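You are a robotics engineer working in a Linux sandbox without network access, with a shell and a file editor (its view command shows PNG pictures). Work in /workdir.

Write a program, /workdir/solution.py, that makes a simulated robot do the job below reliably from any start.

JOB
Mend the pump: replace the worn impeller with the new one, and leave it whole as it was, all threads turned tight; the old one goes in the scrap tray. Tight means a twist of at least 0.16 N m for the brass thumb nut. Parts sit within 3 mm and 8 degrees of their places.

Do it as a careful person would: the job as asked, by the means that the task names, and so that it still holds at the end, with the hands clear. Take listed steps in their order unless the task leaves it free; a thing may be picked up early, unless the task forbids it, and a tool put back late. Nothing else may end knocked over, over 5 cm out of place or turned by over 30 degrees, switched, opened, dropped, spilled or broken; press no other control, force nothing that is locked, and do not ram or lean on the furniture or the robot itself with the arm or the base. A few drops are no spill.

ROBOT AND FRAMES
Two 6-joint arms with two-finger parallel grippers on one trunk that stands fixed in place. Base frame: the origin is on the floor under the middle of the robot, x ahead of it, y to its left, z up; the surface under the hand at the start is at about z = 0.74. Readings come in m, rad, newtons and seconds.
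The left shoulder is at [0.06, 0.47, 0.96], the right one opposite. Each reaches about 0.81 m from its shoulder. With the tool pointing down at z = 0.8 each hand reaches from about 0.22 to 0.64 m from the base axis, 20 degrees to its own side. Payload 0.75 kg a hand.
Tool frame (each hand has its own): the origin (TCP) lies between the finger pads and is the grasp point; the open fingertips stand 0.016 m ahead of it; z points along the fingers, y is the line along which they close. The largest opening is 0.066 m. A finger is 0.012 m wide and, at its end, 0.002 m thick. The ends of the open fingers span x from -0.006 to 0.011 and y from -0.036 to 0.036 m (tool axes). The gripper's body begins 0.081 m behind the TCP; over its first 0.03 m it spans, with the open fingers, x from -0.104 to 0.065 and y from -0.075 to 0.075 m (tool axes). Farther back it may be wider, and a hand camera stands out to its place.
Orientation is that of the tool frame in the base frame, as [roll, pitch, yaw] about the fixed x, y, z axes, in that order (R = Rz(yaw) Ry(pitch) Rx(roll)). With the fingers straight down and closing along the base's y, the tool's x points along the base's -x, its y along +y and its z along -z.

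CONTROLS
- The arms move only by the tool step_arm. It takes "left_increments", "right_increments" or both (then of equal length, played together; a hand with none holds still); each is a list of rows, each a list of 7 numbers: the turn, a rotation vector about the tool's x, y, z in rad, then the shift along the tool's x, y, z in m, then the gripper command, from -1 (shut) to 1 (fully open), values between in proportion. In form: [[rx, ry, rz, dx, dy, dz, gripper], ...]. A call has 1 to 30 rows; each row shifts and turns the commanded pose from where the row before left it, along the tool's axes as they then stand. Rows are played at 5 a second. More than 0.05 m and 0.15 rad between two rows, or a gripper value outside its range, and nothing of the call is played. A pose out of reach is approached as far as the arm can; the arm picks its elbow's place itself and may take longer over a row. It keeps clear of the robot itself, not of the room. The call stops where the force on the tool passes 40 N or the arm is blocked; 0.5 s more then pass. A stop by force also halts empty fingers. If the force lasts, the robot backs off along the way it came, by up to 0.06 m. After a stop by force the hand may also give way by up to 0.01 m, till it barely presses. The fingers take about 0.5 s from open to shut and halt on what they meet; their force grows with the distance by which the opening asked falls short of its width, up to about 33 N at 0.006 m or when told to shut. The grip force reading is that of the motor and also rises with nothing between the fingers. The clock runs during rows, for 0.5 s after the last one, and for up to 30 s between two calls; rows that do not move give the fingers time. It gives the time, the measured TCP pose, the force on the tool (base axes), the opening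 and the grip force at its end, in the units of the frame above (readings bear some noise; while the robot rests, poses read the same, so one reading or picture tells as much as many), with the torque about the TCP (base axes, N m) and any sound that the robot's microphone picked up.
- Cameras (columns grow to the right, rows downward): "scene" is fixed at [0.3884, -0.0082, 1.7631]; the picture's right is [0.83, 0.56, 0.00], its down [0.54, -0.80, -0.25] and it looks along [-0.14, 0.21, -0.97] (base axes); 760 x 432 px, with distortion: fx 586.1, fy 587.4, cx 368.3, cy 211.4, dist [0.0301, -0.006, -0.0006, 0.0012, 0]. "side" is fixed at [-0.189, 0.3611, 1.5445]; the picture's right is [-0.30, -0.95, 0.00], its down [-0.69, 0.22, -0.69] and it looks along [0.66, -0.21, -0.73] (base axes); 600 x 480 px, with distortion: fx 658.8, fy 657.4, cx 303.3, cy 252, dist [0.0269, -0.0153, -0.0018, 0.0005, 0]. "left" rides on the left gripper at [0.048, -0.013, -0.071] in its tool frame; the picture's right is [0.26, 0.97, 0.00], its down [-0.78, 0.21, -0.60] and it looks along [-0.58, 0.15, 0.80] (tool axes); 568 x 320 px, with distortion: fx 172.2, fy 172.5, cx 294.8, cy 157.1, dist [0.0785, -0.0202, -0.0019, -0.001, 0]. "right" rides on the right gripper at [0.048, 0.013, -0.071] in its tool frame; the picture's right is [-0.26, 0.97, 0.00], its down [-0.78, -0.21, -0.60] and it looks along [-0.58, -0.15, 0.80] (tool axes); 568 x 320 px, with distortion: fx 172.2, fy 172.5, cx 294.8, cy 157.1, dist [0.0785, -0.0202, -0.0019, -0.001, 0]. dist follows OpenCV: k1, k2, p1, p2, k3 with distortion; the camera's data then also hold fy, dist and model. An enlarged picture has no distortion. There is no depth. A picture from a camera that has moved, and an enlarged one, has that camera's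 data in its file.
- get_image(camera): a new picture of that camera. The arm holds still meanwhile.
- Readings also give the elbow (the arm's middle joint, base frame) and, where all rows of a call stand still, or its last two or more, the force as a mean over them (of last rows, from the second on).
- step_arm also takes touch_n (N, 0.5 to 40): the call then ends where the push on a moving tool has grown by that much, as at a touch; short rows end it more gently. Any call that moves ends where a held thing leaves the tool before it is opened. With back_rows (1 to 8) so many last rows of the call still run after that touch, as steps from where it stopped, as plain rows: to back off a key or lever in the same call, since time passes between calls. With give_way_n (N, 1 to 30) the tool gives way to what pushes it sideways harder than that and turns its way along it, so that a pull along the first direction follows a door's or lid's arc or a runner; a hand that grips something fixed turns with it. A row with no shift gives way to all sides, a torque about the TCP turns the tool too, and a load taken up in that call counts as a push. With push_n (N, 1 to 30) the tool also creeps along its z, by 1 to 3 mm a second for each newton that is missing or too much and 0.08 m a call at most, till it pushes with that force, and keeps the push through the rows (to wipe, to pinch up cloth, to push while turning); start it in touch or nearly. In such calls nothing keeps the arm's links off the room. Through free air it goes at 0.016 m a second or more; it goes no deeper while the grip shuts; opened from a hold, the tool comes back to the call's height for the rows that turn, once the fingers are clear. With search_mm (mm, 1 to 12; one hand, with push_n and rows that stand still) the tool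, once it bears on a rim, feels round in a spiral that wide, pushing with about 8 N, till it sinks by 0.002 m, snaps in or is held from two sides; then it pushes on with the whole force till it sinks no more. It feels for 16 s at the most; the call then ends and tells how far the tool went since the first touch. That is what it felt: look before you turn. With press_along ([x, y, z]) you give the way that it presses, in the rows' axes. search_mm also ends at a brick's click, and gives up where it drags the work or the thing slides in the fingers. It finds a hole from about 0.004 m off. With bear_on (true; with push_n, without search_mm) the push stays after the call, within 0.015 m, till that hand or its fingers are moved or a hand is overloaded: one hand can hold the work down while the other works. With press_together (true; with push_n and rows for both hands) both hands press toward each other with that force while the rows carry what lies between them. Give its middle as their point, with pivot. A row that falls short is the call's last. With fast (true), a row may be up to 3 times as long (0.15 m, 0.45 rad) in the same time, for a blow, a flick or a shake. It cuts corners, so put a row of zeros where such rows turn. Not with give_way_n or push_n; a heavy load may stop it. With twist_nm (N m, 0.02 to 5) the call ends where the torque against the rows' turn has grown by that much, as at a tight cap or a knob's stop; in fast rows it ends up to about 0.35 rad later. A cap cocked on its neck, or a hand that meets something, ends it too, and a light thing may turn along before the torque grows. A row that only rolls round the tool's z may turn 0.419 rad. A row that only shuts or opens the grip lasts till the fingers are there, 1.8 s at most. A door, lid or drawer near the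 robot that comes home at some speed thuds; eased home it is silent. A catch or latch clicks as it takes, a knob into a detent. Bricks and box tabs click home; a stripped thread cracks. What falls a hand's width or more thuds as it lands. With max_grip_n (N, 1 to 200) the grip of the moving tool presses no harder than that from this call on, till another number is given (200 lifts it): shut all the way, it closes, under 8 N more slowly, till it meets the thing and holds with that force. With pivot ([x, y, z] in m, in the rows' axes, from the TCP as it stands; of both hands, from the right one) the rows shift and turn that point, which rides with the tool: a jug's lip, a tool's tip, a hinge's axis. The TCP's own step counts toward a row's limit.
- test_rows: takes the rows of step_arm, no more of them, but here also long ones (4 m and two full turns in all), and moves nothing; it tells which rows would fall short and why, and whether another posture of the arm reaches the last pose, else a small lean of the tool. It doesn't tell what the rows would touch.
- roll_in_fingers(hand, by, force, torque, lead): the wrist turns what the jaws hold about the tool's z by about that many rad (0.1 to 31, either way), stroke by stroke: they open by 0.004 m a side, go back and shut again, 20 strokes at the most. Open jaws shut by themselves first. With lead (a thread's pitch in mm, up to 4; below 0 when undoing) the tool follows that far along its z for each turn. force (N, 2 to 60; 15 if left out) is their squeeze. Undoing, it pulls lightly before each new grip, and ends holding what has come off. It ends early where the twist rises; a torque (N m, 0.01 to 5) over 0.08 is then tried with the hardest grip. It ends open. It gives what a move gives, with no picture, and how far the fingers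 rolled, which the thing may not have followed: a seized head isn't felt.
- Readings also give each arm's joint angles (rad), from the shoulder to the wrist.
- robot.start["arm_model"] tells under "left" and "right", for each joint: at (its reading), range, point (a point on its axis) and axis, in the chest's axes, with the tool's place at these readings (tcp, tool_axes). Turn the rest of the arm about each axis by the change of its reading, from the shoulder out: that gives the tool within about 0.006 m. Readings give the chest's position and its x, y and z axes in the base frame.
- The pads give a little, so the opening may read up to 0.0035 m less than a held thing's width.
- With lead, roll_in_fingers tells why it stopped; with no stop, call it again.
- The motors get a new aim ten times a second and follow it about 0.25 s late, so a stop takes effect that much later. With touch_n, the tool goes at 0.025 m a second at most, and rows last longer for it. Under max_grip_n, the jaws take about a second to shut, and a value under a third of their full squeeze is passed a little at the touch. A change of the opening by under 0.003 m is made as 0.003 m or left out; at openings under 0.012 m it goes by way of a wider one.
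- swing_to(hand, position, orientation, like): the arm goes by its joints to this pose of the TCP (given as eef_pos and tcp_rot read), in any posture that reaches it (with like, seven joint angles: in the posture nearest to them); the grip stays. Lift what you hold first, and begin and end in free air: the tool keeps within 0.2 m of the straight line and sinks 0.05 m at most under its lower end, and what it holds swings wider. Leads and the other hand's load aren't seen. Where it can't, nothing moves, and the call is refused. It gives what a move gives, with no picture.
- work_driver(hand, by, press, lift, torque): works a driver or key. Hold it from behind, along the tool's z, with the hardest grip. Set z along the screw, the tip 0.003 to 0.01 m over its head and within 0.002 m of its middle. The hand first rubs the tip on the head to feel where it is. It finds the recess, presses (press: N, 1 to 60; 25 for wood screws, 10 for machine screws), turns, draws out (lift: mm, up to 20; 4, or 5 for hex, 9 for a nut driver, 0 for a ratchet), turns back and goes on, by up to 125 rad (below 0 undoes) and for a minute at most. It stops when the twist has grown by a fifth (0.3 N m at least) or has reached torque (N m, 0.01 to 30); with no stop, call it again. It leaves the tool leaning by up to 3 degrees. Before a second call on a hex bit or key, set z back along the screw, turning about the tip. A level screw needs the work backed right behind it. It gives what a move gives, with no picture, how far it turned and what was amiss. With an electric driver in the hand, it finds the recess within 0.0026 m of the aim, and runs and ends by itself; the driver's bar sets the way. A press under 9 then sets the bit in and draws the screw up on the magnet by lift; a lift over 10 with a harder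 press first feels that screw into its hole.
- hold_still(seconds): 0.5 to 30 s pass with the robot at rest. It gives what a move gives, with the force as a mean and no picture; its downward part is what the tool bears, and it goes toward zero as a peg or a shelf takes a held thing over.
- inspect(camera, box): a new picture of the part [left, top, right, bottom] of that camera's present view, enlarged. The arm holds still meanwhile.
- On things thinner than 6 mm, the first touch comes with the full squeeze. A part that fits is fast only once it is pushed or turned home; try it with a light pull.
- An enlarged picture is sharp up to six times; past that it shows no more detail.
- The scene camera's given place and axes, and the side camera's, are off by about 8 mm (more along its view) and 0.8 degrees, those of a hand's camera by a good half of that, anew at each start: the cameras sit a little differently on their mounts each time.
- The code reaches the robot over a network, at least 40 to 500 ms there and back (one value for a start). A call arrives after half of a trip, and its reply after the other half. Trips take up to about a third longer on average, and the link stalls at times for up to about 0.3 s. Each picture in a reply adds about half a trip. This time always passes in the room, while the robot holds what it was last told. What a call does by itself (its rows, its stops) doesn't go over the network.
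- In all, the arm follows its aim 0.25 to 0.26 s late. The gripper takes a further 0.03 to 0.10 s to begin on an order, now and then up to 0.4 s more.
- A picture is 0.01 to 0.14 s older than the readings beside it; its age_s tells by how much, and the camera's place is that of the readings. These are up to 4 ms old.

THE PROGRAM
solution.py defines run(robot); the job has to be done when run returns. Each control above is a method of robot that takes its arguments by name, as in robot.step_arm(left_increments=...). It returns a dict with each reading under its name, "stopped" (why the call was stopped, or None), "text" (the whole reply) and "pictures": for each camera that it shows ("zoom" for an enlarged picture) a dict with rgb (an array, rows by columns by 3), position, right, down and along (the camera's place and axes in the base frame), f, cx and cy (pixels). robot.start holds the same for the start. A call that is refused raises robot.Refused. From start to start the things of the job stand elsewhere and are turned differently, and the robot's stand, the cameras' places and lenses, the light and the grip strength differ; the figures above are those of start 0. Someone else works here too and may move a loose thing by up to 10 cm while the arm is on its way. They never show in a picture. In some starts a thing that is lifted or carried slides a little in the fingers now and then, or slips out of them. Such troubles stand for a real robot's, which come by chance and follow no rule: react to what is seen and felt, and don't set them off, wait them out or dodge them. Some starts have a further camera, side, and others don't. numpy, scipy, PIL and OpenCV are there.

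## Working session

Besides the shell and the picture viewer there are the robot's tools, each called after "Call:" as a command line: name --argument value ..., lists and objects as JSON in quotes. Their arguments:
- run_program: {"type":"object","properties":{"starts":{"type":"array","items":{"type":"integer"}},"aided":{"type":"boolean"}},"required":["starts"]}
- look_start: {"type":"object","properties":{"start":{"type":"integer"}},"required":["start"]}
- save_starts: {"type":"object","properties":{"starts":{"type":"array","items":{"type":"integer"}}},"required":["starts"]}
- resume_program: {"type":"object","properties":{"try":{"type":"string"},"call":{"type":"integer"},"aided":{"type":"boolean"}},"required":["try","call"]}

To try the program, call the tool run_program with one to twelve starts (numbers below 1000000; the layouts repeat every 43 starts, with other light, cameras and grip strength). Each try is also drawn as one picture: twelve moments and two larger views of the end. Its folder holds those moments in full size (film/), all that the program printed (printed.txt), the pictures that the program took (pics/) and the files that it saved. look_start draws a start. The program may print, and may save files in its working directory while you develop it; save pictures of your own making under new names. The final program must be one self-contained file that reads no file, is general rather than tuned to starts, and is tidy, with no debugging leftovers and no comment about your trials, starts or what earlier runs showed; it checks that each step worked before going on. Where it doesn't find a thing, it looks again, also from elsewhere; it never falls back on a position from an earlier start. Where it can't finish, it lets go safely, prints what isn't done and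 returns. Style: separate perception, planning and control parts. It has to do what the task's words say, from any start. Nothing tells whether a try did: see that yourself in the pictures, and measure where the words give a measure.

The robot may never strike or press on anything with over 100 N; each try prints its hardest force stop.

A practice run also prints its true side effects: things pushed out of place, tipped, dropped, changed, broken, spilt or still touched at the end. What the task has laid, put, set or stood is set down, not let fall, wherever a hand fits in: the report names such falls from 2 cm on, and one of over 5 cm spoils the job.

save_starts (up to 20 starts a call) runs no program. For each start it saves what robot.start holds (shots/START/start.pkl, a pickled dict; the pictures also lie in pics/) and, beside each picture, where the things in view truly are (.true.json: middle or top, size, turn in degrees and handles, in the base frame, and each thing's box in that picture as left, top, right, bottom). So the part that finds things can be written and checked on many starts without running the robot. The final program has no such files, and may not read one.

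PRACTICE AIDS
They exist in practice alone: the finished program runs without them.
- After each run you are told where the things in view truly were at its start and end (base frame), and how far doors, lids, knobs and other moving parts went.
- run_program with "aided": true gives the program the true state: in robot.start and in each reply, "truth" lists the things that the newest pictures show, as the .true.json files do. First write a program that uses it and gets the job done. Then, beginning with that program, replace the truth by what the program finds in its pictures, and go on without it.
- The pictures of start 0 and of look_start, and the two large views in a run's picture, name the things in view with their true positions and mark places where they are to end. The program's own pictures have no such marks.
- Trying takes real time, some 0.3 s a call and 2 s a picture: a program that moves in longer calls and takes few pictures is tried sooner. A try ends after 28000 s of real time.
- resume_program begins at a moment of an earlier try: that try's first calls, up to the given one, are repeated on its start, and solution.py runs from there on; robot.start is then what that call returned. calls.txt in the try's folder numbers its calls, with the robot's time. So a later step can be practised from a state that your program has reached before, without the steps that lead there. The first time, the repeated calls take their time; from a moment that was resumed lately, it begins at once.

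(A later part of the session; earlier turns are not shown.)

```bash
cd /workdir; python tools/lg.py 026_start13 880 1010 -d4 | cut -c1-200 | head -150
```

```text
   > come_down  left left nut [1.3 -2.2 38.5 y-60 t175.0] #880
    > locate  left left nut #886
   truth brass thumb nu (0.295, 0.222, 0.768) -143.0 0
   truth brass thumb nu (0.294, 0.222, 0.791) -143.0 0
   fit 162 nut sup 0.62 n 127  [297.2 218.0 775.4 y-15 t0.7] moved [-0.4  0.1  0.2  0.5  0.8  0. ]
   fit 163 nut sup 0.62 n 127  [297.2 218.0 775.4 y-15 t0.7] moved [-0.4  0.1  0.2  0.5  0.8  0. ]
  < pick True
  > deliver  Carry(0.0881 left [1.3 -2.2 38.5 y-60 t175.0] 0.0216 True None) #891
   > landing  left  #891
   < landing [411.0 192.5 858.0 y15 t0.0]
   > slide_on  left [411.0 192.5 858.0 y15 t0.0] #891
    > travel  left [413.4 189.8 926.7 y-45 t174.1] #891
     . l #892 n24 [412.0 191.2 925.6 y-45 t174.6] s0.460 F [-2  2 -2] Tt 0.04 w 0.0 STOP stopped in row 24 (left hand): the held thing left the tool; the commanded pose is now
     SOUND heard: thud
     !! travel Mishap the left nut left the fingers
    !! slide_on Mishap the left nut left the fingers
   !! deliver Mishap the left nut left the fingers
  !! bring Mishap the left nut left the fingers
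 !! screw_on Mishap the left nut left the fingers
> back_off  #892
> find  left nut #895
 > travel  left [380.4 184.3 943.4 y15 t171.0] 0.025 #895
 fit 164 nut sup 0.19 n 167  [412.6 192.6 851.7 y-0 t0.2] moved [-3.3  0.1  2.2  0.  -0.2 -0. ]
 > travel  left [378.8 248.2 912.1 y-60 t135.0] 0.025 #897
 fit 165 nut sup 0.48 n 211  [405.5 192.0 867.8 y-0 t0.2] moved [ 0.  -0.5  0.3 -0.2  0.  -0. ]
> screw_on  left nut #900
 > bring  left nut #900
  > carry  left nut False #900
  < carry Carry(0.105 left [3.0 1.7 37.8 y30 t180.0] 0.0216 True None)
  > pick  left nut Carry(0.105 left [3.0 1.7 37.8 y30 t180.0] 0.0216 True None) #900
   > travel  left [408.5 193.7 950.6 y30 t180.0] #901
   > locate  left left nut 0.018 3.142 #903
    fit 166 nut sup 0.28 n 153  [405.3 182.2 869.0 y0 t0.2] moved [-0.2 -0.8  1.2  0.2 -0.1  0. ]
    !! locate Mishap the left nut is not where it was
   !! pick Mishap the left nut is not where it was
  !! bring Mishap the left nut is not where it was
 !! screw_on Mishap the left nut is not where it was
> back_off  #904
> find  left nut #907
 > travel  left [416.4 212.8 947.5 y-105 t180.0] 0.025 #907
 fit 167 nut sup 0.17 n 142  [402.5 192.4 860.2 y-0 t0.2] moved [ 0.  -0.1 -1.3  0.1  0.1 -0. ]
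 > travel  left [348.8 209.2 912.1 y-15 t135.0] 0.025 #909
 fit 168 nut sup 0.35 n 220  [417.0 192.5 874.1 y-0 t0.6] moved [ 2.5 -0.   0.6  0.3  0.5 -0.2]
 > travel  right [365.0 112.9 927.0 y60 t135.0] 0.025 #912
  > stow  #912
   > travel  left [276.7 508.2 1060.0 y10 t180.0] #912
 fit 169 nut sup 0.16 n 217  [417.7 189.9 864.8 y0 t0.2] moved [-2.8 -2.6  0.3  0.  -0.2  0. ]
 > travel  right [411.0 73.0 941.8 y90 t135.0] 0.025 #919
 fit 170 nut sup 0.14 n 179  [418.1 189.6 867.3 y-0 t0.1] moved [ 0.7 -2.9 -0.2 -0.1  0.1 -0. ]
 > stow  #921
  > travel  right [276.7 -508.2 1060.0 y-10 t180.0] #921
 > seek scene  left nut [0.406 0.192 0.74 ] 0.15 #924
  fit 171 nut sup 0.15 n 56  [532.4 173.7 739.4 y0 t0.0] moved [-0.6 -1.8 -0.6  0.  -0.   0. ]
  fit 172 nut sup 0.09 n 51  [531.5 199.3 746.5 y-95 t78.0] moved [-1.7  0.2 -0.5 -0.   0.   0.5]
  fit 173 nut sup 0.82 n 3  [533.3 174.7 772.9 y-0 t180.0] moved [ 0.3 -0.7 -0.1 -0.  -0.  -0. ]
  fit 174 nut sup 0.30 n 159  [374.3 83.2 740.0 y0 t0.1] moved [ 0.3 -0.8  0.   0.   0.1  0. ]
  fit 175 nut sup 0.23 n 222  [374.1 103.6 747.1 y-84 t78.1] moved [-1.2 -1.   0.2  0.1  0.   0.2]
  fit 176 nut sup 0.16 n 228  [375.6 85.8 773.5 y0 t179.9] moved [ 1.5  0.3  0.5  0.  -0.1  0. ]
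  fit 177 nut sup 0.18 n 143  [383.2 196.9 740.4 y-0 t0.1] moved [ 0.2  0.5  0.4  0.   0.1 -0. ]
  fit 178 nut sup 0.28 n 152  [368.3 191.9 747.3 y4 t78.0] moved [-0.4  0.2  0.4  0.   0.  -7.6]
  fit 179 nut sup 0.21 n 158  [391.7 201.9 773.0 y0 t179.8] moved [-0.3 -0.6  0.  -0.1 -0.1  0. ]
 > seek side  left nut [0.406 0.192 0.74 ] 0.15 #928
  fit 180 nut sup 0.21 n 103  [374.3 191.1 740.9 y0 t0.1] moved [ 0.3  0.6  0.9 -0.1  0.1  0. ]
  fit 181 nut sup 0.75 n 61  [367.8 201.0 747.3 y-4 t78.0] moved [ 0.9  0.1  0.3  0.   0.  -4.1]
  fit 182 nut sup 0.47 n 27  [386.0 197.9 773.4 y0 t180.0] moved [ 1.5 -0.   0.4 -0.  -0.   0. ]
  fit 183 nut sup 0.10 n 39  [478.1 151.3 742.8 y-0 t0.0] moved [-0.9  2.8  2.8 -0.   0.  -0. ]
  fit 184 nut sup 0.30 n 73  [482.9 163.7 749.0 y-95 t78.0] moved [-0.8  2.2  2.  -0.   0.   0.9]
  fit 185 nut sup 0.00 n 0  [479.0 148.5 773.0 y0 t180.0] moved [ 0.  0.  0. -0. -0.  0.]
  fit 186 nut sup 0.27 n 93  [373.0 161.0 739.4 y0 t0.1] moved [ 0.5 -1.  -0.6  0.  -0.1  0. ]
  fit 187 nut sup 0.22 n 163  [346.2 157.7 745.7 y0 t78.0] moved [ 0.4 -1.2 -1.2 -0.   0.   0. ]
  fit 188 nut sup 0.14 n 152  [367.8 164.7 772.8 y0 t180.0] moved [-0.2 -0.3 -0.2  0.   0.   0. ]
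 < seek 0.75 [367.8 201.0 747.3 y-4 t78.0] 6s
< find None 15s
> screw_on  left nut #932
 > bring  left nut #932
  > righting  left nut #932
   > righting  left nut 0.006 #932
  !! bring Mishap the left nut is out of reach
 !! screw_on Mishap the left nut is out of reach
> back_off  #932
> find  left nut #932
 > stow  #932
 > seek scene  left nut [0.368 0.201 0.74 ] 0.15 #932
  fit 189 nut sup 0.30 n 70  [374.3 151.9 740.5 y-0 t0.0] moved [-1.   3.4  0.5 -0.  -0.  -0. ]
  fit 190 nut sup 0.40 n 90  [374.3 153.2 746.5 y-81 t78.0] moved [-0.8 -0.9 -0.5  0.   0.   2.9]
  fit 191 nut sup 0.23 n 43  [379.0 137.7 773.1 y0 t180.0] moved [ 0.8 -0.3  0.1 -0.  -0.   0. ]
  fit 192 nut sup 0.29 n 81  [373.8 170.7 740.7 y-0 t0.1] moved [ 0.1  2.7  0.7 -0.   0.1 -0. ]
  fit 193 nut sup 0.25 n 149  [347.4 175.0 746.9 y-0 t78.1] moved [ 0.3 -0.5 -0.   0.   0.1 -0.2]
  fit 194 nut sup 0.13 n 154  [369.3 174.1 772.8 y-0 t180.0] moved [ 0.1 -1.4 -0.2 -0.   0.  -0. ]
  fit 195 nut sup 0.19 n 147  [383.1 196.9 740.4 y-0 t0.0] moved [ 0.3  0.4  0.4 -0.   0.  -0. ]
  fit 196 nut sup 0.27 n 207  [368.6 207.1 747.5 y-0 t78.1] moved [  0.2   1.9   0.5   0.    0.1 -12.5]
  fit 197 nut sup 0.12 n 121  [389.0 195.4 773.1 y-0 t180.0] moved [ 1.7 -1.1  0.1  0.  -0.  -0. ]
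 > seek side  left nut [0.368 0.201 0.74 ] 0.15 #936
  fit 198 nut sup 0.10 n 130  [371.5 193.4 740.3 y0 t0.1] moved [ 2.2 -0.1  0.3  0.  -0.   0. ]
  fit 199 nut sup 0.26 n 175  [345.8 187.7 747.5 y-1 t77.9] moved [ 0.2  0.2  0.6  0.  -0.1 -0.9]
  fit 200 nut sup 0.13 n 142  [370.8 186.2 771.9 y-0 t180.0] moved [ 1.6 -1.3 -1.1  0.   0.  -0. ]
  fit 201 nut sup 0.01 n 146  [301.1 70.4 738.8 y0 t0.0] moved [ 2.3 -1.7 -1.2  0.   0.   0. ]
  fit 202 nut sup 0.41 n 77  [308.5 78.9 745.6 y-105 t78.0] moved [-1.2 -0.9 -1.3 -0.   0.   2.6]
  fit 203 nut sup 0.24 n 121  [303.0 61.1 770.0 y0 t180.0] moved [-0.2 -3.4 -3.  -0.   0.   0. ]
  fit 204 nut sup 0.32 n 75  [374.5 168.0 739.9 y0 t0.1] moved [ 0.8 -0.1 -0.1  0.   0.1  0. ]
  fit 205 nut sup 0.61 n 67  [367.1 166.7 749.0 y1 t78.0] moved [ 0.5  1.7  2.1 -0.   0.   0.6]
  fit 206 nut sup 0.23 n 68  [379.5 163.6 769.7 y-0 t179.9] moved [-0.3 -3.  -3.3  0.   0.1 -0. ]
 < seek 0.61 [367.1 166.7 749.0 y1 t78.0] 6s
< find None 13s
> screw_on  left nut #940
 > bring  left nut #940
  > righting  left nut #940
   > righting  left nut 0.006 #940
  !! bring Mishap the left nut is out of reach
 !! screw_on Mishap the left nut is out of reach
> back_off  #940
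> find  left nut #940
 > stow  #940
 > seek scene  left nut [0.367 0.167 0.74 ] 0.15 #940
  fit 207 nut sup 0.31 n 71  [373.9 135.9 740.5 y-0 t0.1] moved [-0.8  3.7  0.5 -0.   0.1 -0. ]
  fit 208 nut sup 0.40 n 87  [374.1 153.5 746.8 y-81 t78.0] moved [-0.3 -0.8 -0.2  0.   0.   2.8]
  fit 209 nut sup 0.32 n 53  [378.3 137.6 772.5 y0 t180.0] moved [-0.8 -2.1 -0.5 -0.  -0.   0. ]
  fit 210 nut sup 0.28 n 78  [374.5 169.6 740.8 y0 t0.2] moved [ 1.3  2.8  0.8 -0.  -0.2  0. ]
  fit 211 nut sup 0.26 n 145  [347.4 174.6 747.2 y0 t78.1] moved [0.9 0.4 0.3 0.  0.1 0. ]
  fit 212 nut sup 0.08 n 110  [373.5 166.9 773.2 y0 t179.9] moved [ 0.3  0.2  0.2 -0.   0.1  0. ]
  fit 213 nut sup 0.24 n 163  [374.1 198.7 740.0 y-0 t0.0] moved [-0.5  0.5  0.  -0.  -0.  -0. ]
  fit 214 nut sup 0.32 n 193  [368.7 207.1 747.4 y0 t78.1] moved [  0.8   1.7   0.4   0.    0.1 -11.6]
  fit 215 nut sup 0.13 n 123  [388.2 194.5 773.3 y0 t179.9] moved [ 1.6 -0.8  0.3  0.1  0.   0. ]
 > seek side  left nut [0.367 0.167 0.74 ] 0.15 #944
  fit 216 nut sup 0.13 n 139  [307.7 59.2 737.8 y-0 t0.1] moved [ 0.6 -2.5 -2.2 -0.  -0.  -0. ]
  fit 217 nut sup 0.42 n 76  [307.6 78.5 746.4 y-104 t78.0] moved [-1.6 -0.1 -0.5 -0.   0.   4.3]
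  fit 218 nut sup 0.24 n 120  [302.9 60.6 770.6 y0 t179.9] moved [ 0.3 -2.7 -2.4  0.   0.1  0. ]
  fit 219 nut sup 0.10 n 130  [371.8 193.2 740.3 y-0 t0.0] moved [ 3.2 -0.5  0.3  0.  -0.  -0. ]
  fit 220 nut sup 0.26 n 175  [345.8 188.1 747.4 y-1 t77.9] moved [-0.7  0.3  0.4  0.  -0.1 -1.1]
  fit 221 nut sup 0.13 n 143  [370.3 186.3 771.7 y-0 t180.0] moved [ 1.7 -1.4 -1.3 -0.  -0.  -0. ]
  fit 222 nut sup 0.05 n 117  [488.0 136.3 738.7 y-0 t0.0] moved [-2.1 -0.4 -1.3 -0.  -0.  -0. ]
  fit 223 nut sup 0.20 n 35  [492.3 138.9 747.3 y-168 t78.0] moved [-0.1  0.4  0.4  0.  -0.   0.4]
  fit 224 nut sup 0.13 n 110  [482.6 132.9 773.7 y0 t179.8] moved [-0.   0.7  0.7 -0.  -0.2  0. ]
 > travel  left [367.1 239.2 890.5 y-90 t171.0] 0.025 #948
 > seek left  left nut [0.367 0.167 0.74 ] 0.15 #950
  fit 225 nut sup 0.33 n 167  [485.8 199.5 739.4 y-0 t0.4] moved [ 0.2 -0.2 -0.6 -0.3  0.3 -0. ]
  fit 226 nut sup 0.51 n 183  [508.5 182.4 746.7 y143 t78.5] moved [-0.7 -0.3 -0.2 -0.3 -0.4 -1.5]
  fit 227 nut sup 0.66 n 228  [487.6 198.6 778.5 y-0 t179.4] moved [-4.   3.4  5.5 -0.5 -0.3 -0.1]
  fit 228 nut sup 0.19 n 41  [383.9 163.4 740.3 y0 t0.0] moved [-1.3 -0.3  0.3  0.  -0.   0. ]
  fit 229 nut sup 0.24 n 74  [375.0 164.5 746.0 y11 t77.9] moved [-1.9 -0.4 -0.9  0.  -0.1 -1.2]
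  fit 230 nut sup 0.29 n 97  [379.6 166.9 771.4 y0 t179.5] moved [ 0.4 -1.3 -1.6  0.  -0.5  0. ]
  fit 231 nut sup 0.61 n 156  [485.4 200.0 728.3 y-0 t0.1] moved [  8.7  -5.8 -11.7   0.    0.   -0. ]
  fit 232 nut sup 0.28 n 201  [467.1 217.1 748.3 y-94 t78.0] moved [-0.7 -0.2  1.4  0.   0.   1.7]
  fit 233 nut sup 0.35 n 191  [472.9 205.4 771.7 y0 t179.6] moved [ 0.8 -0.3 -1.3 -0.4 -0.1  0. ]
 < seek 0.66 [487.6 198.6 778.5 y-0 t179.4] 5s
< find None 17s
> screw_on  left nut #954
 > bring  left nut #954
  > righting  left nut #954
  < righting Carry(19.73 left [-1.6 2.5 12.7 y120 t34.7] 0.0216 False None)
```

```bash
cd /workdir; python tools/lg.py 026_start4 880 965 -v | cut -c1-200 | head -170
```

```text
   . l #880 n3 [379.4 -0.6 923.6 y-58 t160.9] s0.528 F [  7 -11  -4] Tt -0.02 w 29.2
   . l #881 n3 [377.8 -1.6 923.8 y-59 t161.0] s0.528 F [  8 -10  -4] Tt -0.03 w 29.2
   . l #882 n3 [377.5 -0.1 922.9 y-58 t161.4] s0.528 F [  8 -12  -3] Tt 0.01 w 29.2
   . l #883 n3 [377.7 -0.4 923.3 y-58 t161.2] s0.528 F [ 10 -13  -1] Tt -0.05 w 29.2
   . l #884 n3 [378.8 -0.8 923.6 y-59 t160.8] s0.528 F [ 12 -18  -2] Tt 0.03 w 29.2
   . l #885 n3 [377.4 -1.2 924.0 y-58 t160.9] s0.527 F [ 12 -18  -2] Tt -0.05 w 29.2
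   . l #886 n3 [377.3 1.3 923.5 y-58 t161.5] s0.527 F [  9 -13  -2] Tt -0.01 w 29.2
   . l #887 n3 [376.8 -0.1 922.8 y-58 t161.1] s0.526 F [ 12 -17  -1] Tt -0.06 w 29.2
   . l #888 n3 [377.1 -0.8 922.5 y-58 t160.8] s0.526 F [ 12 -18  -1] Tt 0.01 w 29.2
   . l #889 n2 [376.4 -1.0 922.7 y-58 t160.8] s0.526 F [-2  2 -3] Tt -0.03 w 29.2
   fit 139 cover sup 0.58 n 670  [375.6 -1.4 865.4 y1 t1.5] moved [-0.4  0.4  0.1  0.4  0.5  0.3]
   fit 140 cover sup 0.58 n 670  [375.6 -1.4 865.4 y1 t1.5] moved [-0.4  0.4  0.1  0.4  0.5  0.3]
   fit 141 pump sup 0.79 n 154  [378.8 -1.3 843.8 y1 t0.0] moved [-0.3  0.2 -0.2 -0.  -0.  -0.1]
   . l #892 n3 [377.6 -1.2 923.0 y-58 t160.6] s0.526 F [ 2 -3 -1] Tt 0.06 w 29.2
   . l #893 n3 [378.9 -1.6 923.5 y-59 t160.1] s0.526 F [  7 -10   2] Tt 0.03 w 29.2
   . l #894 n3 [377.7 -0.8 922.8 y-59 t160.7] s0.526 F [-2  1 -3] Tt -0.05 w 29.2
   . l #895 n3 [377.7 -0.7 922.9 y-59 t160.7] s0.526 F [ 2 -2 -2] Tt 0.04 w 29.2
   . l #896 n3 [377.7 -0.7 923.0 y-59 t160.7] s0.526 F [ 3 -2 -2] Tt 0.03 w 29.2
   . l #897 n3 [377.7 -0.7 923.0 y-59 t160.7] s0.526 F [ 2 -2 -2] Tt 0.02 w 29.2
   . l #898 n3 [378.1 -0.2 923.3 y-58 t160.7] s0.526 F [ 2 -2 -2] Tt 0.03 w 29.2
   . l #899 n3 [378.5 -1.0 923.3 y-59 t160.4] s0.526 F [ 3 -5  0] Tt -0.01 w 29.2
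   . l #900 n3 [377.9 -1.6 923.4 y-59 t160.4] s0.526 F [ 3 -5 -2] Tt -0.03 w 29.2
   . l #901 n3 [377.3 0.1 923.1 y-59 t160.7] s0.525 F [-1  1 -2] Tt 0.03 w 29.2
   . l #902 n3 [379.7 -0.2 923.6 y-59 t160.5] s0.526 F [-1  3 -1] Tt 0.01 w 29.2
   . l #903 n3 [377.2 -0.2 923.2 y-59 t160.9] s0.526 F [-6  8 -4] Tt -0.07 w 29.2
   . l #904 n3 [378.0 -1.1 923.9 y-59 t160.4] s0.526 F [ 0 -2 -1] Tt 0.04 w 29.2
   . l #905 n2 [378.0 -1.1 923.9 y-59 t160.4] s0.526 F [ 1  0 -1] Tt -0.01 w 29.2
   fit 142 cover sup 0.57 n 671  [377.9 -2.0 866.2 y0 t0.8] moved [-0.  -0.  -0.1 -0.   0.1  0. ]
   fit 143 cover sup 0.57 n 671  [377.9 -2.0 866.2 y0 t0.8] moved [-0.  -0.  -0.1 -0.   0.1  0. ]
   fit 144 pump sup 0.76 n 157  [378.6 -1.5 843.5 y1 t0.1] moved [-0.5 -0.1 -0.5 -0.  -0.1 -0.1]
   . l #908 n3 [377.9 -1.0 923.9 y-59 t160.4] s0.526 F [ 2 -2 -1] Tt 0.03 w 29.2
   . l #909 n3 [377.1 -1.3 923.8 y-59 t160.6] s0.526 F [ 2 -4 -1] Tt -0.06 w 29.2
   . l #910 n3 [376.9 -1.1 921.9 y-59 t160.8] s0.526 F [-4  5  2] Tt -0.02 w 29.2
   . l #911 n3 [376.6 -0.8 921.8 y-59 t160.7] s0.525 F [ 11 -16  -1] Tt -0.02 w 29.2
   . l #912 n3 [378.4 -0.4 922.1 y-59 t160.4] s0.525 F [  9 -13  -2] Tt -0.03 w 29.2
   . l #913 n3 [378.2 -0.6 922.8 y-59 t160.3] s0.525 F [ 6 -8 -5] Tt -0.02 w 29.2
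   . l #914 n3 [376.2 -2.0 923.3 y-59 t160.3] s0.525 F [ 10 -16  -2] Tt 0.02 w 29.2
   . l #915 n3 [377.4 -1.5 923.8 y-59 t159.8] s0.524 F [ 10 -15  -2] Tt -0.00 w 29.2
   . l #916 n3 [378.1 0.7 922.3 y-58 t160.2] s0.523 F [ 10 -15  -2] Tt 0.05 w 29.2
   . l #917 n3 [378.4 -1.0 922.9 y-59 t159.7] s0.523 F [ 11 -16   0] Tt 0.00 w 29.2
   . l #918 n3 [376.8 -0.9 922.7 y-59 t160.0] s0.523 F [  6 -10  -4] Tt -0.02 w 29.2
   . l #919 n3 [377.3 -0.7 923.0 y-59 t159.8] s0.523 F [  7 -10  -2] Tt 0.09 w 29.2
   . l #920 n2 [377.2 -0.9 922.7 y-59 t159.7] s0.522 F [ 2 -3 -2] Tt 0.00 w 29.2
   fit 145 cover sup 0.57 n 669  [378.1 -2.0 865.2 y-1 t0.4] moved [-0.1  0.1  0.1  0.1  0.1 -0.4]
   fit 146 cover sup 0.57 n 669  [378.1 -2.0 865.2 y-1 t0.4] moved [-0.1  0.1  0.1  0.1  0.1 -0.4]
   fit 147 pump sup 0.75 n 152  [378.7 -1.7 843.6 y1 t0.1] moved [-0.3 -0.2 -0.4 -0.1 -0.1 -0.1]
   > lower left [378.7 -1.7 843.6 y1 t0.1] #922
    . l #923 n3 [376.5 -1.7 921.8 y-59 t159.8] s0.523 F [-6 10  0] Tt -0.02 w 29.2
    . l #924 n3 [378.4 -1.1 921.4 y-58 t159.6] s0.522 F [ 5 -8 12] Tt -0.13 w 29.2
    . l #925 n3 [379.0 -1.2 921.3 y-58 t159.3] s0.522 F [ 3 -7 15] Tt 0.07 w 29.2
   < lower 0.0203
   . l #926 n3 [377.6 -1.0 921.7 y-58 t160.0] s0.523 F [-9 15  0] Tt 0.14 w 29.2
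   !! slide_on Mishap the cover does not slide on
  !! deliver Mishap the cover does not slide on
 !! bring Mishap the cover does not slide on
> back_off  #926
 . l #927 n2 [377.5 -1.2 921.7 y-58 t160.0] s0.523 F [ 2 -2 -4] Tt -0.02 w 29.2
 truth black pump cov (0.372, 0.0, 0.92) -82.0 1
 . l #928 n6 [375.7 -0.8 949.2 y-59 t160.2] s0.531 F [ 1 -2 -9] Tt 0.01 w 29.2
> put_by  left #928
 fit 148 cover sup 0.59 n 670  [376.2 -1.0 892.0 y0 t0.5] moved [-0.3  0.2  0.1  0.1  0.2  0.4]
 fit 149 cover sup 0.59 n 670  [376.2 -1.0 892.0 y0 t0.5] moved [-0.3  0.2  0.1  0.1  0.2  0.4]
 > any_spot  left #929
  > landing  left   #929
  < landing [483.1 278.5 740.0 y60 t0.0]
 < any_spot [483.1 278.5 740.0 y60 t0.0]
 > set_down  left [483.1 278.5 740.0 y60 t0.0] #929
  > travel  left [482.1 278.0 827.3 y1 t159.8] #929
   truth black pump cov (0.466, 0.17, 0.902) -43.0 1
   truth black pump cov (0.484, 0.273, 0.798) -22.0 0
   . l #931 n38 [481.8 276.8 826.2 y1 t159.8] s0.413 F [ 3 -2  4] Tt 0.03 w 29.2
  fit 150 cover sup 0.62 n 668  [482.4 277.0 769.2 y61 t0.5] moved [-0.2  0.1  0.1  0.1  0.4  0.4]
  fit 151 cover sup 0.62 n 668  [482.4 277.0 769.2 y61 t0.5] moved [-0.2  0.1  0.1  0.1  0.4  0.4]
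  truth black pump cov (0.484, 0.274, 0.776) -23.0 0
  . l #933 n5 [482.0 277.7 804.3 y0 t159.6] s0.411 F [ 2 -2  4] Tt 0.04 w 29.2
  . l #934 n2 [482.1 276.7 804.2 y0 t159.6] s0.410 F [ 1  1 -4] Tt -0.03 w 29.2
  > lower left [483.1 278.5 740.0 y60 t0.0] #934
   . l #935 n3 [482.3 276.7 802.6 y0 t159.5] s0.410 F [4 0 4] Tt 0.02 w 29.2
   . l #936 n3 [482.4 278.4 799.5 y1 t159.3] s0.409 F [ 1 -3  4] Tt -0.02 w 29.2
   . l #937 n3 [482.4 276.4 797.9 y-0 t159.4] s0.410 F [-10   6   2] Tt 0.09 w 29.2
   . l #938 n3 [483.0 276.9 796.8 y-0 t159.0] s0.410 F [ 3 -2  7] Tt 0.02 w 29.2
   truth black pump cov (0.485, 0.274, 0.768) -23.0 0
   . l #939 n3 [483.3 277.9 796.4 y0 t159.3] s0.409 F [ 3 -3  8] Tt -0.04 w 29.2
  < lower -0.0008368
  > release  left cover #939
   . l #940 n2 [483.3 277.8 796.4 y-0 t159.3] s0.409 F [ 3 -2 -2] Tt 0.04 w 29.2
   . l #941 n2 [483.2 277.5 796.4 y-0 t159.3] s0.409 F [ 2  0 -4] Tt -0.05 w 42.1
   . l #942 n7 [482.0 274.5 832.9 y-0 t159.0] s0.412 F [-2  1 -9] Tt -0.06 w 42.1
   > locate  left cover 0.006 #942
    fit 152 cover sup 0.61 n 761  [484.5 278.2 738.9 y58 t0.2] moved [-0.2  0.1 -0.3 -0.   0.2 -1. ]
> bring  cover #943
 > carry  cover False #943
 < carry Carry(1.185 left [-0.2 0.1 57.7 y-30 t160.0] 0.0315 True None)
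 > pick  cover Carry(1.185 left [-0.2 0.1 57.7 y-30 t160.0] 0.0315 True None) #943
  . l #944 n2 [482.3 274.3 833.2 y-0 t159.0] s0.413 F [-2  1 -7] Tt -0.02 w 42.1
  > travel  left [484.3 278.1 841.6 y28 t160.0] #944
   . l #945 n12 [485.1 277.1 841.4 y28 t160.1] s0.439 F [-11   8   1] Tt 0.01 w 42.1
  > locate  left cover 0.018 3.142 #945
   fit 153 cover sup 0.72 n 728  [484.4 278.2 739.0 y67 t0.3] moved [-0.1  0.   0.1 -0.2  0.1 -0.6]
 < pick False 4s
 > carry  cover False #946
 < carry Carry(1.205 left [-0.2 0.1 57.7 y-30 t160.0] 0.0315 True None)
 > pick  cover Carry(1.205 left [-0.2 0.1 57.7 y-30 t160.0] 0.0315 True None) #946
  . l #947 n2 [485.9 276.6 842.0 y28 t160.1] s0.440 F [-7  5  1] Tt -0.03 w 42.1
  > travel  left [484.2 278.1 841.7 y37 t160.0] #947
   . l #948 n6 [485.1 278.0 842.5 y37 t159.8] s0.449 F [-13   8   2] Tt -0.01 w 42.1
  > locate  left cover 0.018 3.142 #948
   fit 154 cover sup 0.74 n 731  [484.4 278.1 739.0 y67 t0.4] moved [-0.  -0.2  0.  -0.3  0.2  0. ]
  > come_down  left cover [-0.2 0.1 57.7 y-30 t160.0] #949
   . l #950 n4 [485.8 278.9 816.2 y38 t160.1] s0.446 F [ 2 -2  4] Tt 0.02 w 42.1
   . l #951 n3 [483.9 277.8 812.9 y37 t160.0] s0.445 F [-3  3  3] Tt -0.04 w 42.1
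   . l #952 n2 [484.1 277.8 812.8 y37 t160.0] s0.445 F [ 3 -2 -1] Tt 0.04 w 42.1
   . l #953 n6 [483.6 279.0 795.4 y37 t160.1] s0.443 F [ 2 -3  5] Tt 0.03 w 42.1
   . l #954 n3 [483.8 278.0 795.4 y37 t160.1] s0.442 F [10 -7 -6] Tt -0.04 w 42.1
   . l #955 n3 [484.3 277.7 797.1 y38 t160.0] s0.442 F [10 -7 -6] Tt 0.02 w 42.1
   . l #956 n2 [484.6 278.1 797.2 y38 t159.9] s0.442 F [ 5 -4 -2] Tt 0.03 w 42.1
   > locate  left cover #956
    fit 155 cover sup 0.77 n 695  [484.1 278.0 739.0 y67 t0.4] moved [-0.3 -0.1  0.  -0.3  0.2  0. ]
  . l #958 n2 [484.4 278.4 797.4 y38 t159.9] s0.442 F [ 6 -3  0] Tt 0.06 w 30.1
  . l #959 n6 [482.0 280.1 806.2 y38 t160.2] s0.442 F [-2  1 -9] Tt -0.04 w 30.1
  . l #960 n6 [483.7 277.6 832.5 y37 t160.2] s0.446 F [ -1   1 -10] Tt -0.01 w 30.1
  fit 156 cover sup 0.77 n 672  [482.8 277.6 774.0 y67 t0.5] moved [-0.3  0.3 -0.1 -0.3  0.2  0.1]
  fit 157 cover sup 0.77 n 672  [482.8 277.6 774.0 y67 t0.5] moved [-0.3  0.3 -0.1 -0.3  0.2  0.1]
 < pick True 4s
 > deliver  Carry(1.205 left [-0.2 0.1 57.7 y-30 t160.0] 0.0315 True None) #961
  > landing  left  #961
  < landing [379.1 -1.5 844.0 y1 t0.0]
  > slide_on  left [379.1 -1.5 844.0 y1 t0.0] #961
   > travel  left [379.2 -1.8 946.5 y-29 t159.6] #961
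    truth black pump cov (0.371, 0.002, 0.91) -90.0 1
    . l #963 n33 [376.2 -0.4 940.0 y-29 t160.1] s0.535 F [-9 15 -2] Tt -0.01 w 30.1
   fit 158 cover sup 0.71 n 672  [375.6 0.7 881.9 y0 t0.8] moved [-0.1 -0.   0.  -0.   0.1 -0.1]
   fit 159 cover sup 0.71 n 672  [375.6 0.7 881.9 y0 t0.8] moved [-0.1 -0.   0.  -0.   0.1 -0.1]
   truth black pump cov (0.375, 0.001, 0.897) -90.0 1
   . l #965 n4 [379.6 -1.3 927.5 y-29 t159.7] s0.533 F [ 2 -4  5] Tt 0.02 w 30.1
```

```bash
cd /workdir; python tools/lg.py 026_start13 892 1100 -d4 -t | grep -v "fit .* sup 0.[0-4]" | cut -c1-200 | awk 'NR>25' | head -130
```

```text
> back_off  #904
> find  left nut #907
 > travel  left [416.4 212.8 947.5 y-105 t180.0] 0.025 #907
 > travel  left [348.8 209.2 912.1 y-15 t135.0] 0.025 #909
 > travel  right [365.0 112.9 927.0 y60 t135.0] 0.025 #912
  > stow  #912
   > travel  left [276.7 508.2 1060.0 y10 t180.0] #912
 > travel  right [411.0 73.0 941.8 y90 t135.0] 0.025 #919
 > stow  #921
  > travel  right [276.7 -508.2 1060.0 y-10 t180.0] #921
 > seek scene  left nut [0.406 0.192 0.74 ] 0.15 #924
  fit 173 nut sup 0.82 n 3  [533.3 174.7 772.9 y-0 t180.0] moved [ 0.3 -0.7 -0.1 -0.  -0.  -0. ]
 > seek side  left nut [0.406 0.192 0.74 ] 0.15 #928
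  fit 181 nut sup 0.75 n 61  [367.8 201.0 747.3 y-4 t78.0] moved [ 0.9  0.1  0.3  0.   0.  -4.1]
 < seek 0.75 [367.8 201.0 747.3 y-4 t78.0] 6s
< find None 15s
> screw_on  left nut #932
 > bring  left nut #932
  > righting  left nut #932
   > righting  left nut 0.006 #932
  !! bring Mishap the left nut is out of reach
 !! screw_on Mishap the left nut is out of reach
> back_off  #932
> find  left nut #932
 > stow  #932
 > seek scene  left nut [0.368 0.201 0.74 ] 0.15 #932
 > seek side  left nut [0.368 0.201 0.74 ] 0.15 #936
  fit 205 nut sup 0.61 n 67  [367.1 166.7 749.0 y1 t78.0] moved [ 0.5  1.7  2.1 -0.   0.   0.6]
 < seek 0.61 [367.1 166.7 749.0 y1 t78.0] 6s
< find None 13s
> screw_on  left nut #940
 > bring  left nut #940
  > righting  left nut #940
   > righting  left nut 0.006 #940
  !! bring Mishap the left nut is out of reach
 !! screw_on Mishap the left nut is out of reach
> back_off  #940
> find  left nut #940
 > stow  #940
 > seek scene  left nut [0.367 0.167 0.74 ] 0.15 #940
 > seek side  left nut [0.367 0.167 0.74 ] 0.15 #944
 > travel  left [367.1 239.2 890.5 y-90 t171.0] 0.025 #948
 > seek left  left nut [0.367 0.167 0.74 ] 0.15 #950
  fit 226 nut sup 0.51 n 183  [508.5 182.4 746.7 y143 t78.5] moved [-0.7 -0.3 -0.2 -0.3 -0.4 -1.5]
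  fit 227 nut sup 0.66 n 228  [487.6 198.6 778.5 y-0 t179.4] moved [-4.   3.4  5.5 -0.5 -0.3 -0.1]
  fit 231 nut sup 0.61 n 156  [485.4 200.0 728.3 y-0 t0.1] moved [  8.7  -5.8 -11.7   0.    0.   -0. ]
 < seek 0.66 [487.6 198.6 778.5 y-0 t179.4] 5s
< find None 17s
> screw_on  left nut #954
 > bring  left nut #954
  > righting  left nut #954
  < righting Carry(19.73 left [-1.6 2.5 12.7 y120 t34.7] 0.0216 False None)
  > pick  left nut Carry(19.73 left [-1.6 2.5 12.7 y120 t34.7] 0.0216 False None) #954
   > travel  left [489.3 201.0 810.8 y-120 t145.0] #955
   > locate  left left nut 0.018 3.142 #957
    fit 236 nut sup 0.69 n 224  [488.1 198.6 778.4 y-0 t179.6] moved [ 0.4  0.1 -0.  -0.3  0.2 -0. ]
   > come_down  left left nut [-1.6 2.5 12.7 y120 t34.7] #958
    > locate  left left nut #964
   truth brass thumb nu (0.483, 0.203, 0.762) -28.0 180
   truth brass thumb nu (0.481, 0.15, 0.868) 180.0 0
   truth brass thumb nu (0.482, 0.203, 0.772) -28.0 180
   truth brass thumb nu (0.294, 0.044, 0.756) -60.0 0
   truth brass thumb nu (0.482, 0.203, 0.797) -28.0 179
   truth brass thumb nu (0.481, 0.15, 0.868) 180.0 0
   fit 238 nut sup 0.66 n 189  [486.7 199.2 813.2 y-0 t179.6] moved [-0.3 -0.3  0.2  0.3 -0.2 -0. ]
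   fit 239 nut sup 0.66 n 189  [486.7 199.2 813.2 y-0 t179.6] moved [-0.3 -0.3  0.2  0.3 -0.2 -0. ]
  < pick True
  > deliver  Carry(19.73 left [-1.6 2.5 12.7 y120 t34.7] 0.0216 False None) #969
   > put_by  left #969
    fit 240 nut sup 0.65 n 189  [486.8 199.3 813.3 y-0 t179.7] moved [ 0.   0.1  0.1 -0.1 -0.1 -0. ]
    fit 241 nut sup 0.65 n 189  [486.8 199.3 813.3 y-0 t179.7] moved [ 0.   0.1  0.1 -0.1 -0.1 -0. ]
    > any_spot  left #970
    < any_spot [281.0 121.5 759.9 y30 t105.4]
    > set_down  left [281.0 121.5 759.9 y30 t105.4] #970
  > righting  left nut #984
  < righting Carry(5.522 left [-2.2 3.8 37.0 y-60 t137.6] 0.0216 False None)
  > pick  left nut Carry(5.522 left [-2.2 3.8 37.0 y-60 t137.6] 0.0216 False None) #984
   > travel  left [277.6 157.5 801.0 y95 t145.0] #985
   > locate  left left nut 0.018 3.142 #988
    fit 248 nut sup 0.79 n 218  [281.2 121.6 747.3 y95 t77.9] moved [ 0.3  0.6  3.3  0.1  0.  -1.2]
   > come_down  left left nut [-2.2 3.8 37.0 y-60 t137.6] #989
    > locate  left left nut #995
   truth brass thumb nu (0.276, 0.143, 0.761) 0.0 78
   truth brass thumb nu (0.294, 0.044, 0.756) -60.0 0
   truth brass thumb nu (0.276, 0.143, 0.786) 0.0 78
   truth brass thumb nu (0.481, 0.15, 0.868) 180.0 0
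   fit 251 nut sup 0.78 n 160  [281.5 122.3 783.1 y155 t77.9] moved [ 0.2  0.1 -0.1  0.1  0.  -0.1]
   fit 252 nut sup 0.78 n 160  [281.5 122.3 783.1 y155 t77.9] moved [ 0.2  0.1 -0.1  0.1  0.  -0.1]
  < pick True
  > deliver  Carry(5.522 left [-2.2 3.8 37.0 y-60 t137.6] 0.0216 False None) #1008
   > put_by  left #1008
    truth brass thumb nu (0.276, 0.144, 0.786) 0.0 78
    truth brass thumb nu (0.294, 0.044, 0.756) -60.0 0
    fit 253 nut sup 0.78 n 160  [281.5 122.3 783.1 y155 t77.9] moved [ 0.  0.  0. -0. -0. -0.]
    fit 254 nut sup 0.78 n 160  [281.5 122.3 783.1 y155 t77.9] moved [ 0.  0.  0. -0. -0. -0.]
    > any_spot  left #1009
    < any_spot [361.0 -6.6 740.0 y60 t0.0]
    > set_down  left [361.0 -6.6 740.0 y60 t0.0] #1009
  > carry  left nut False #1024
  < carry Carry(0.5855 left [-0.2 -0.7 39.4 y-105 t165.0] 0.0216 True None)
  > pick  left nut Carry(0.5855 left [-0.2 -0.7 39.4 y-105 t165.0] 0.0216 True None) #1024
   > travel  left [362.3 -9.8 824.5 y-45 t165.0] #1025
   > locate  left left nut 0.018 3.142 #1026
    fit 260 nut sup 0.73 n 174  [362.5 -8.3 740.1 y0 t0.2] moved [ 0.7 -0.6 -0.   0.1  0.2  0. ]
   > come_down  left left nut [-0.2 -0.7 39.4 y-105 t165.0] #1027
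    > locate  left left nut #1037
   truth brass thumb nu (0.359, -0.004, 0.757) -112.0 0
   truth brass thumb nu (0.481, 0.15, 0.868) 180.0 0
   truth brass thumb nu (0.359, -0.005, 0.769) -112.0 0
   truth brass thumb nu (0.294, 0.044, 0.756) -60.0 0
   truth brass thumb nu (0.359, -0.003, 0.792) -112.0 0
   truth brass thumb nu (0.481, 0.15, 0.868) 180.0 0
   fit 264 nut sup 0.66 n 141  [362.1 -7.5 775.5 y60 t0.3] moved [-0.2 -0.1  0.1  0.2  0.3  0. ]
   fit 265 nut sup 0.66 n 141  [362.1 -7.5 775.5 y60 t0.3] moved [-0.2 -0.1  0.1  0.2  0.3  0. ]
  < pick True
  > deliver  Carry(0.5855 left [-0.2 -0.7 39.4 y-105 t165.0] 0.0216 True None) #1042
   > landing  left  #1042
   < landing [411.0 192.5 858.0 y15 t0.0]
   > slide_on  left [411.0 192.5 858.0 y15 t0.0] #1042
    > travel  left [411.2 191.4 927.9 y-90 t164.2] #1042
    truth brass thumb nu (0.481, 0.15, 0.868) 180.0 0
    fit 266 nut sup 0.65 n 142  [410.7 191.8 888.9 y15 t0.7] moved [-0.2  0.1  0.1  0.1  0.3 -0. ]
    fit 267 nut sup 0.65 n 142  [410.7 191.8 888.9 y15 t0.7] moved [-0.2  0.1  0.1  0.1  0.3 -0. ]
    truth brass thumb nu (0.406, 0.196, 0.885) -158.0 1
    truth brass thumb nu (0.294, 0.044, 0.756) -60.0 0
    truth brass thumb nu (0.407, 0.196, 0.88) -157.0 0
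    truth brass thumb nu (0.481, 0.15, 0.868) 180.0 0
    truth brass thumb nu (0.406, 0.197, 0.881) -157.0 0
    truth brass thumb nu (0.294, 0.044, 0.756) -60.0 0
    truth brass thumb nu (0.409, 0.196, 0.885) -157.0 1
```

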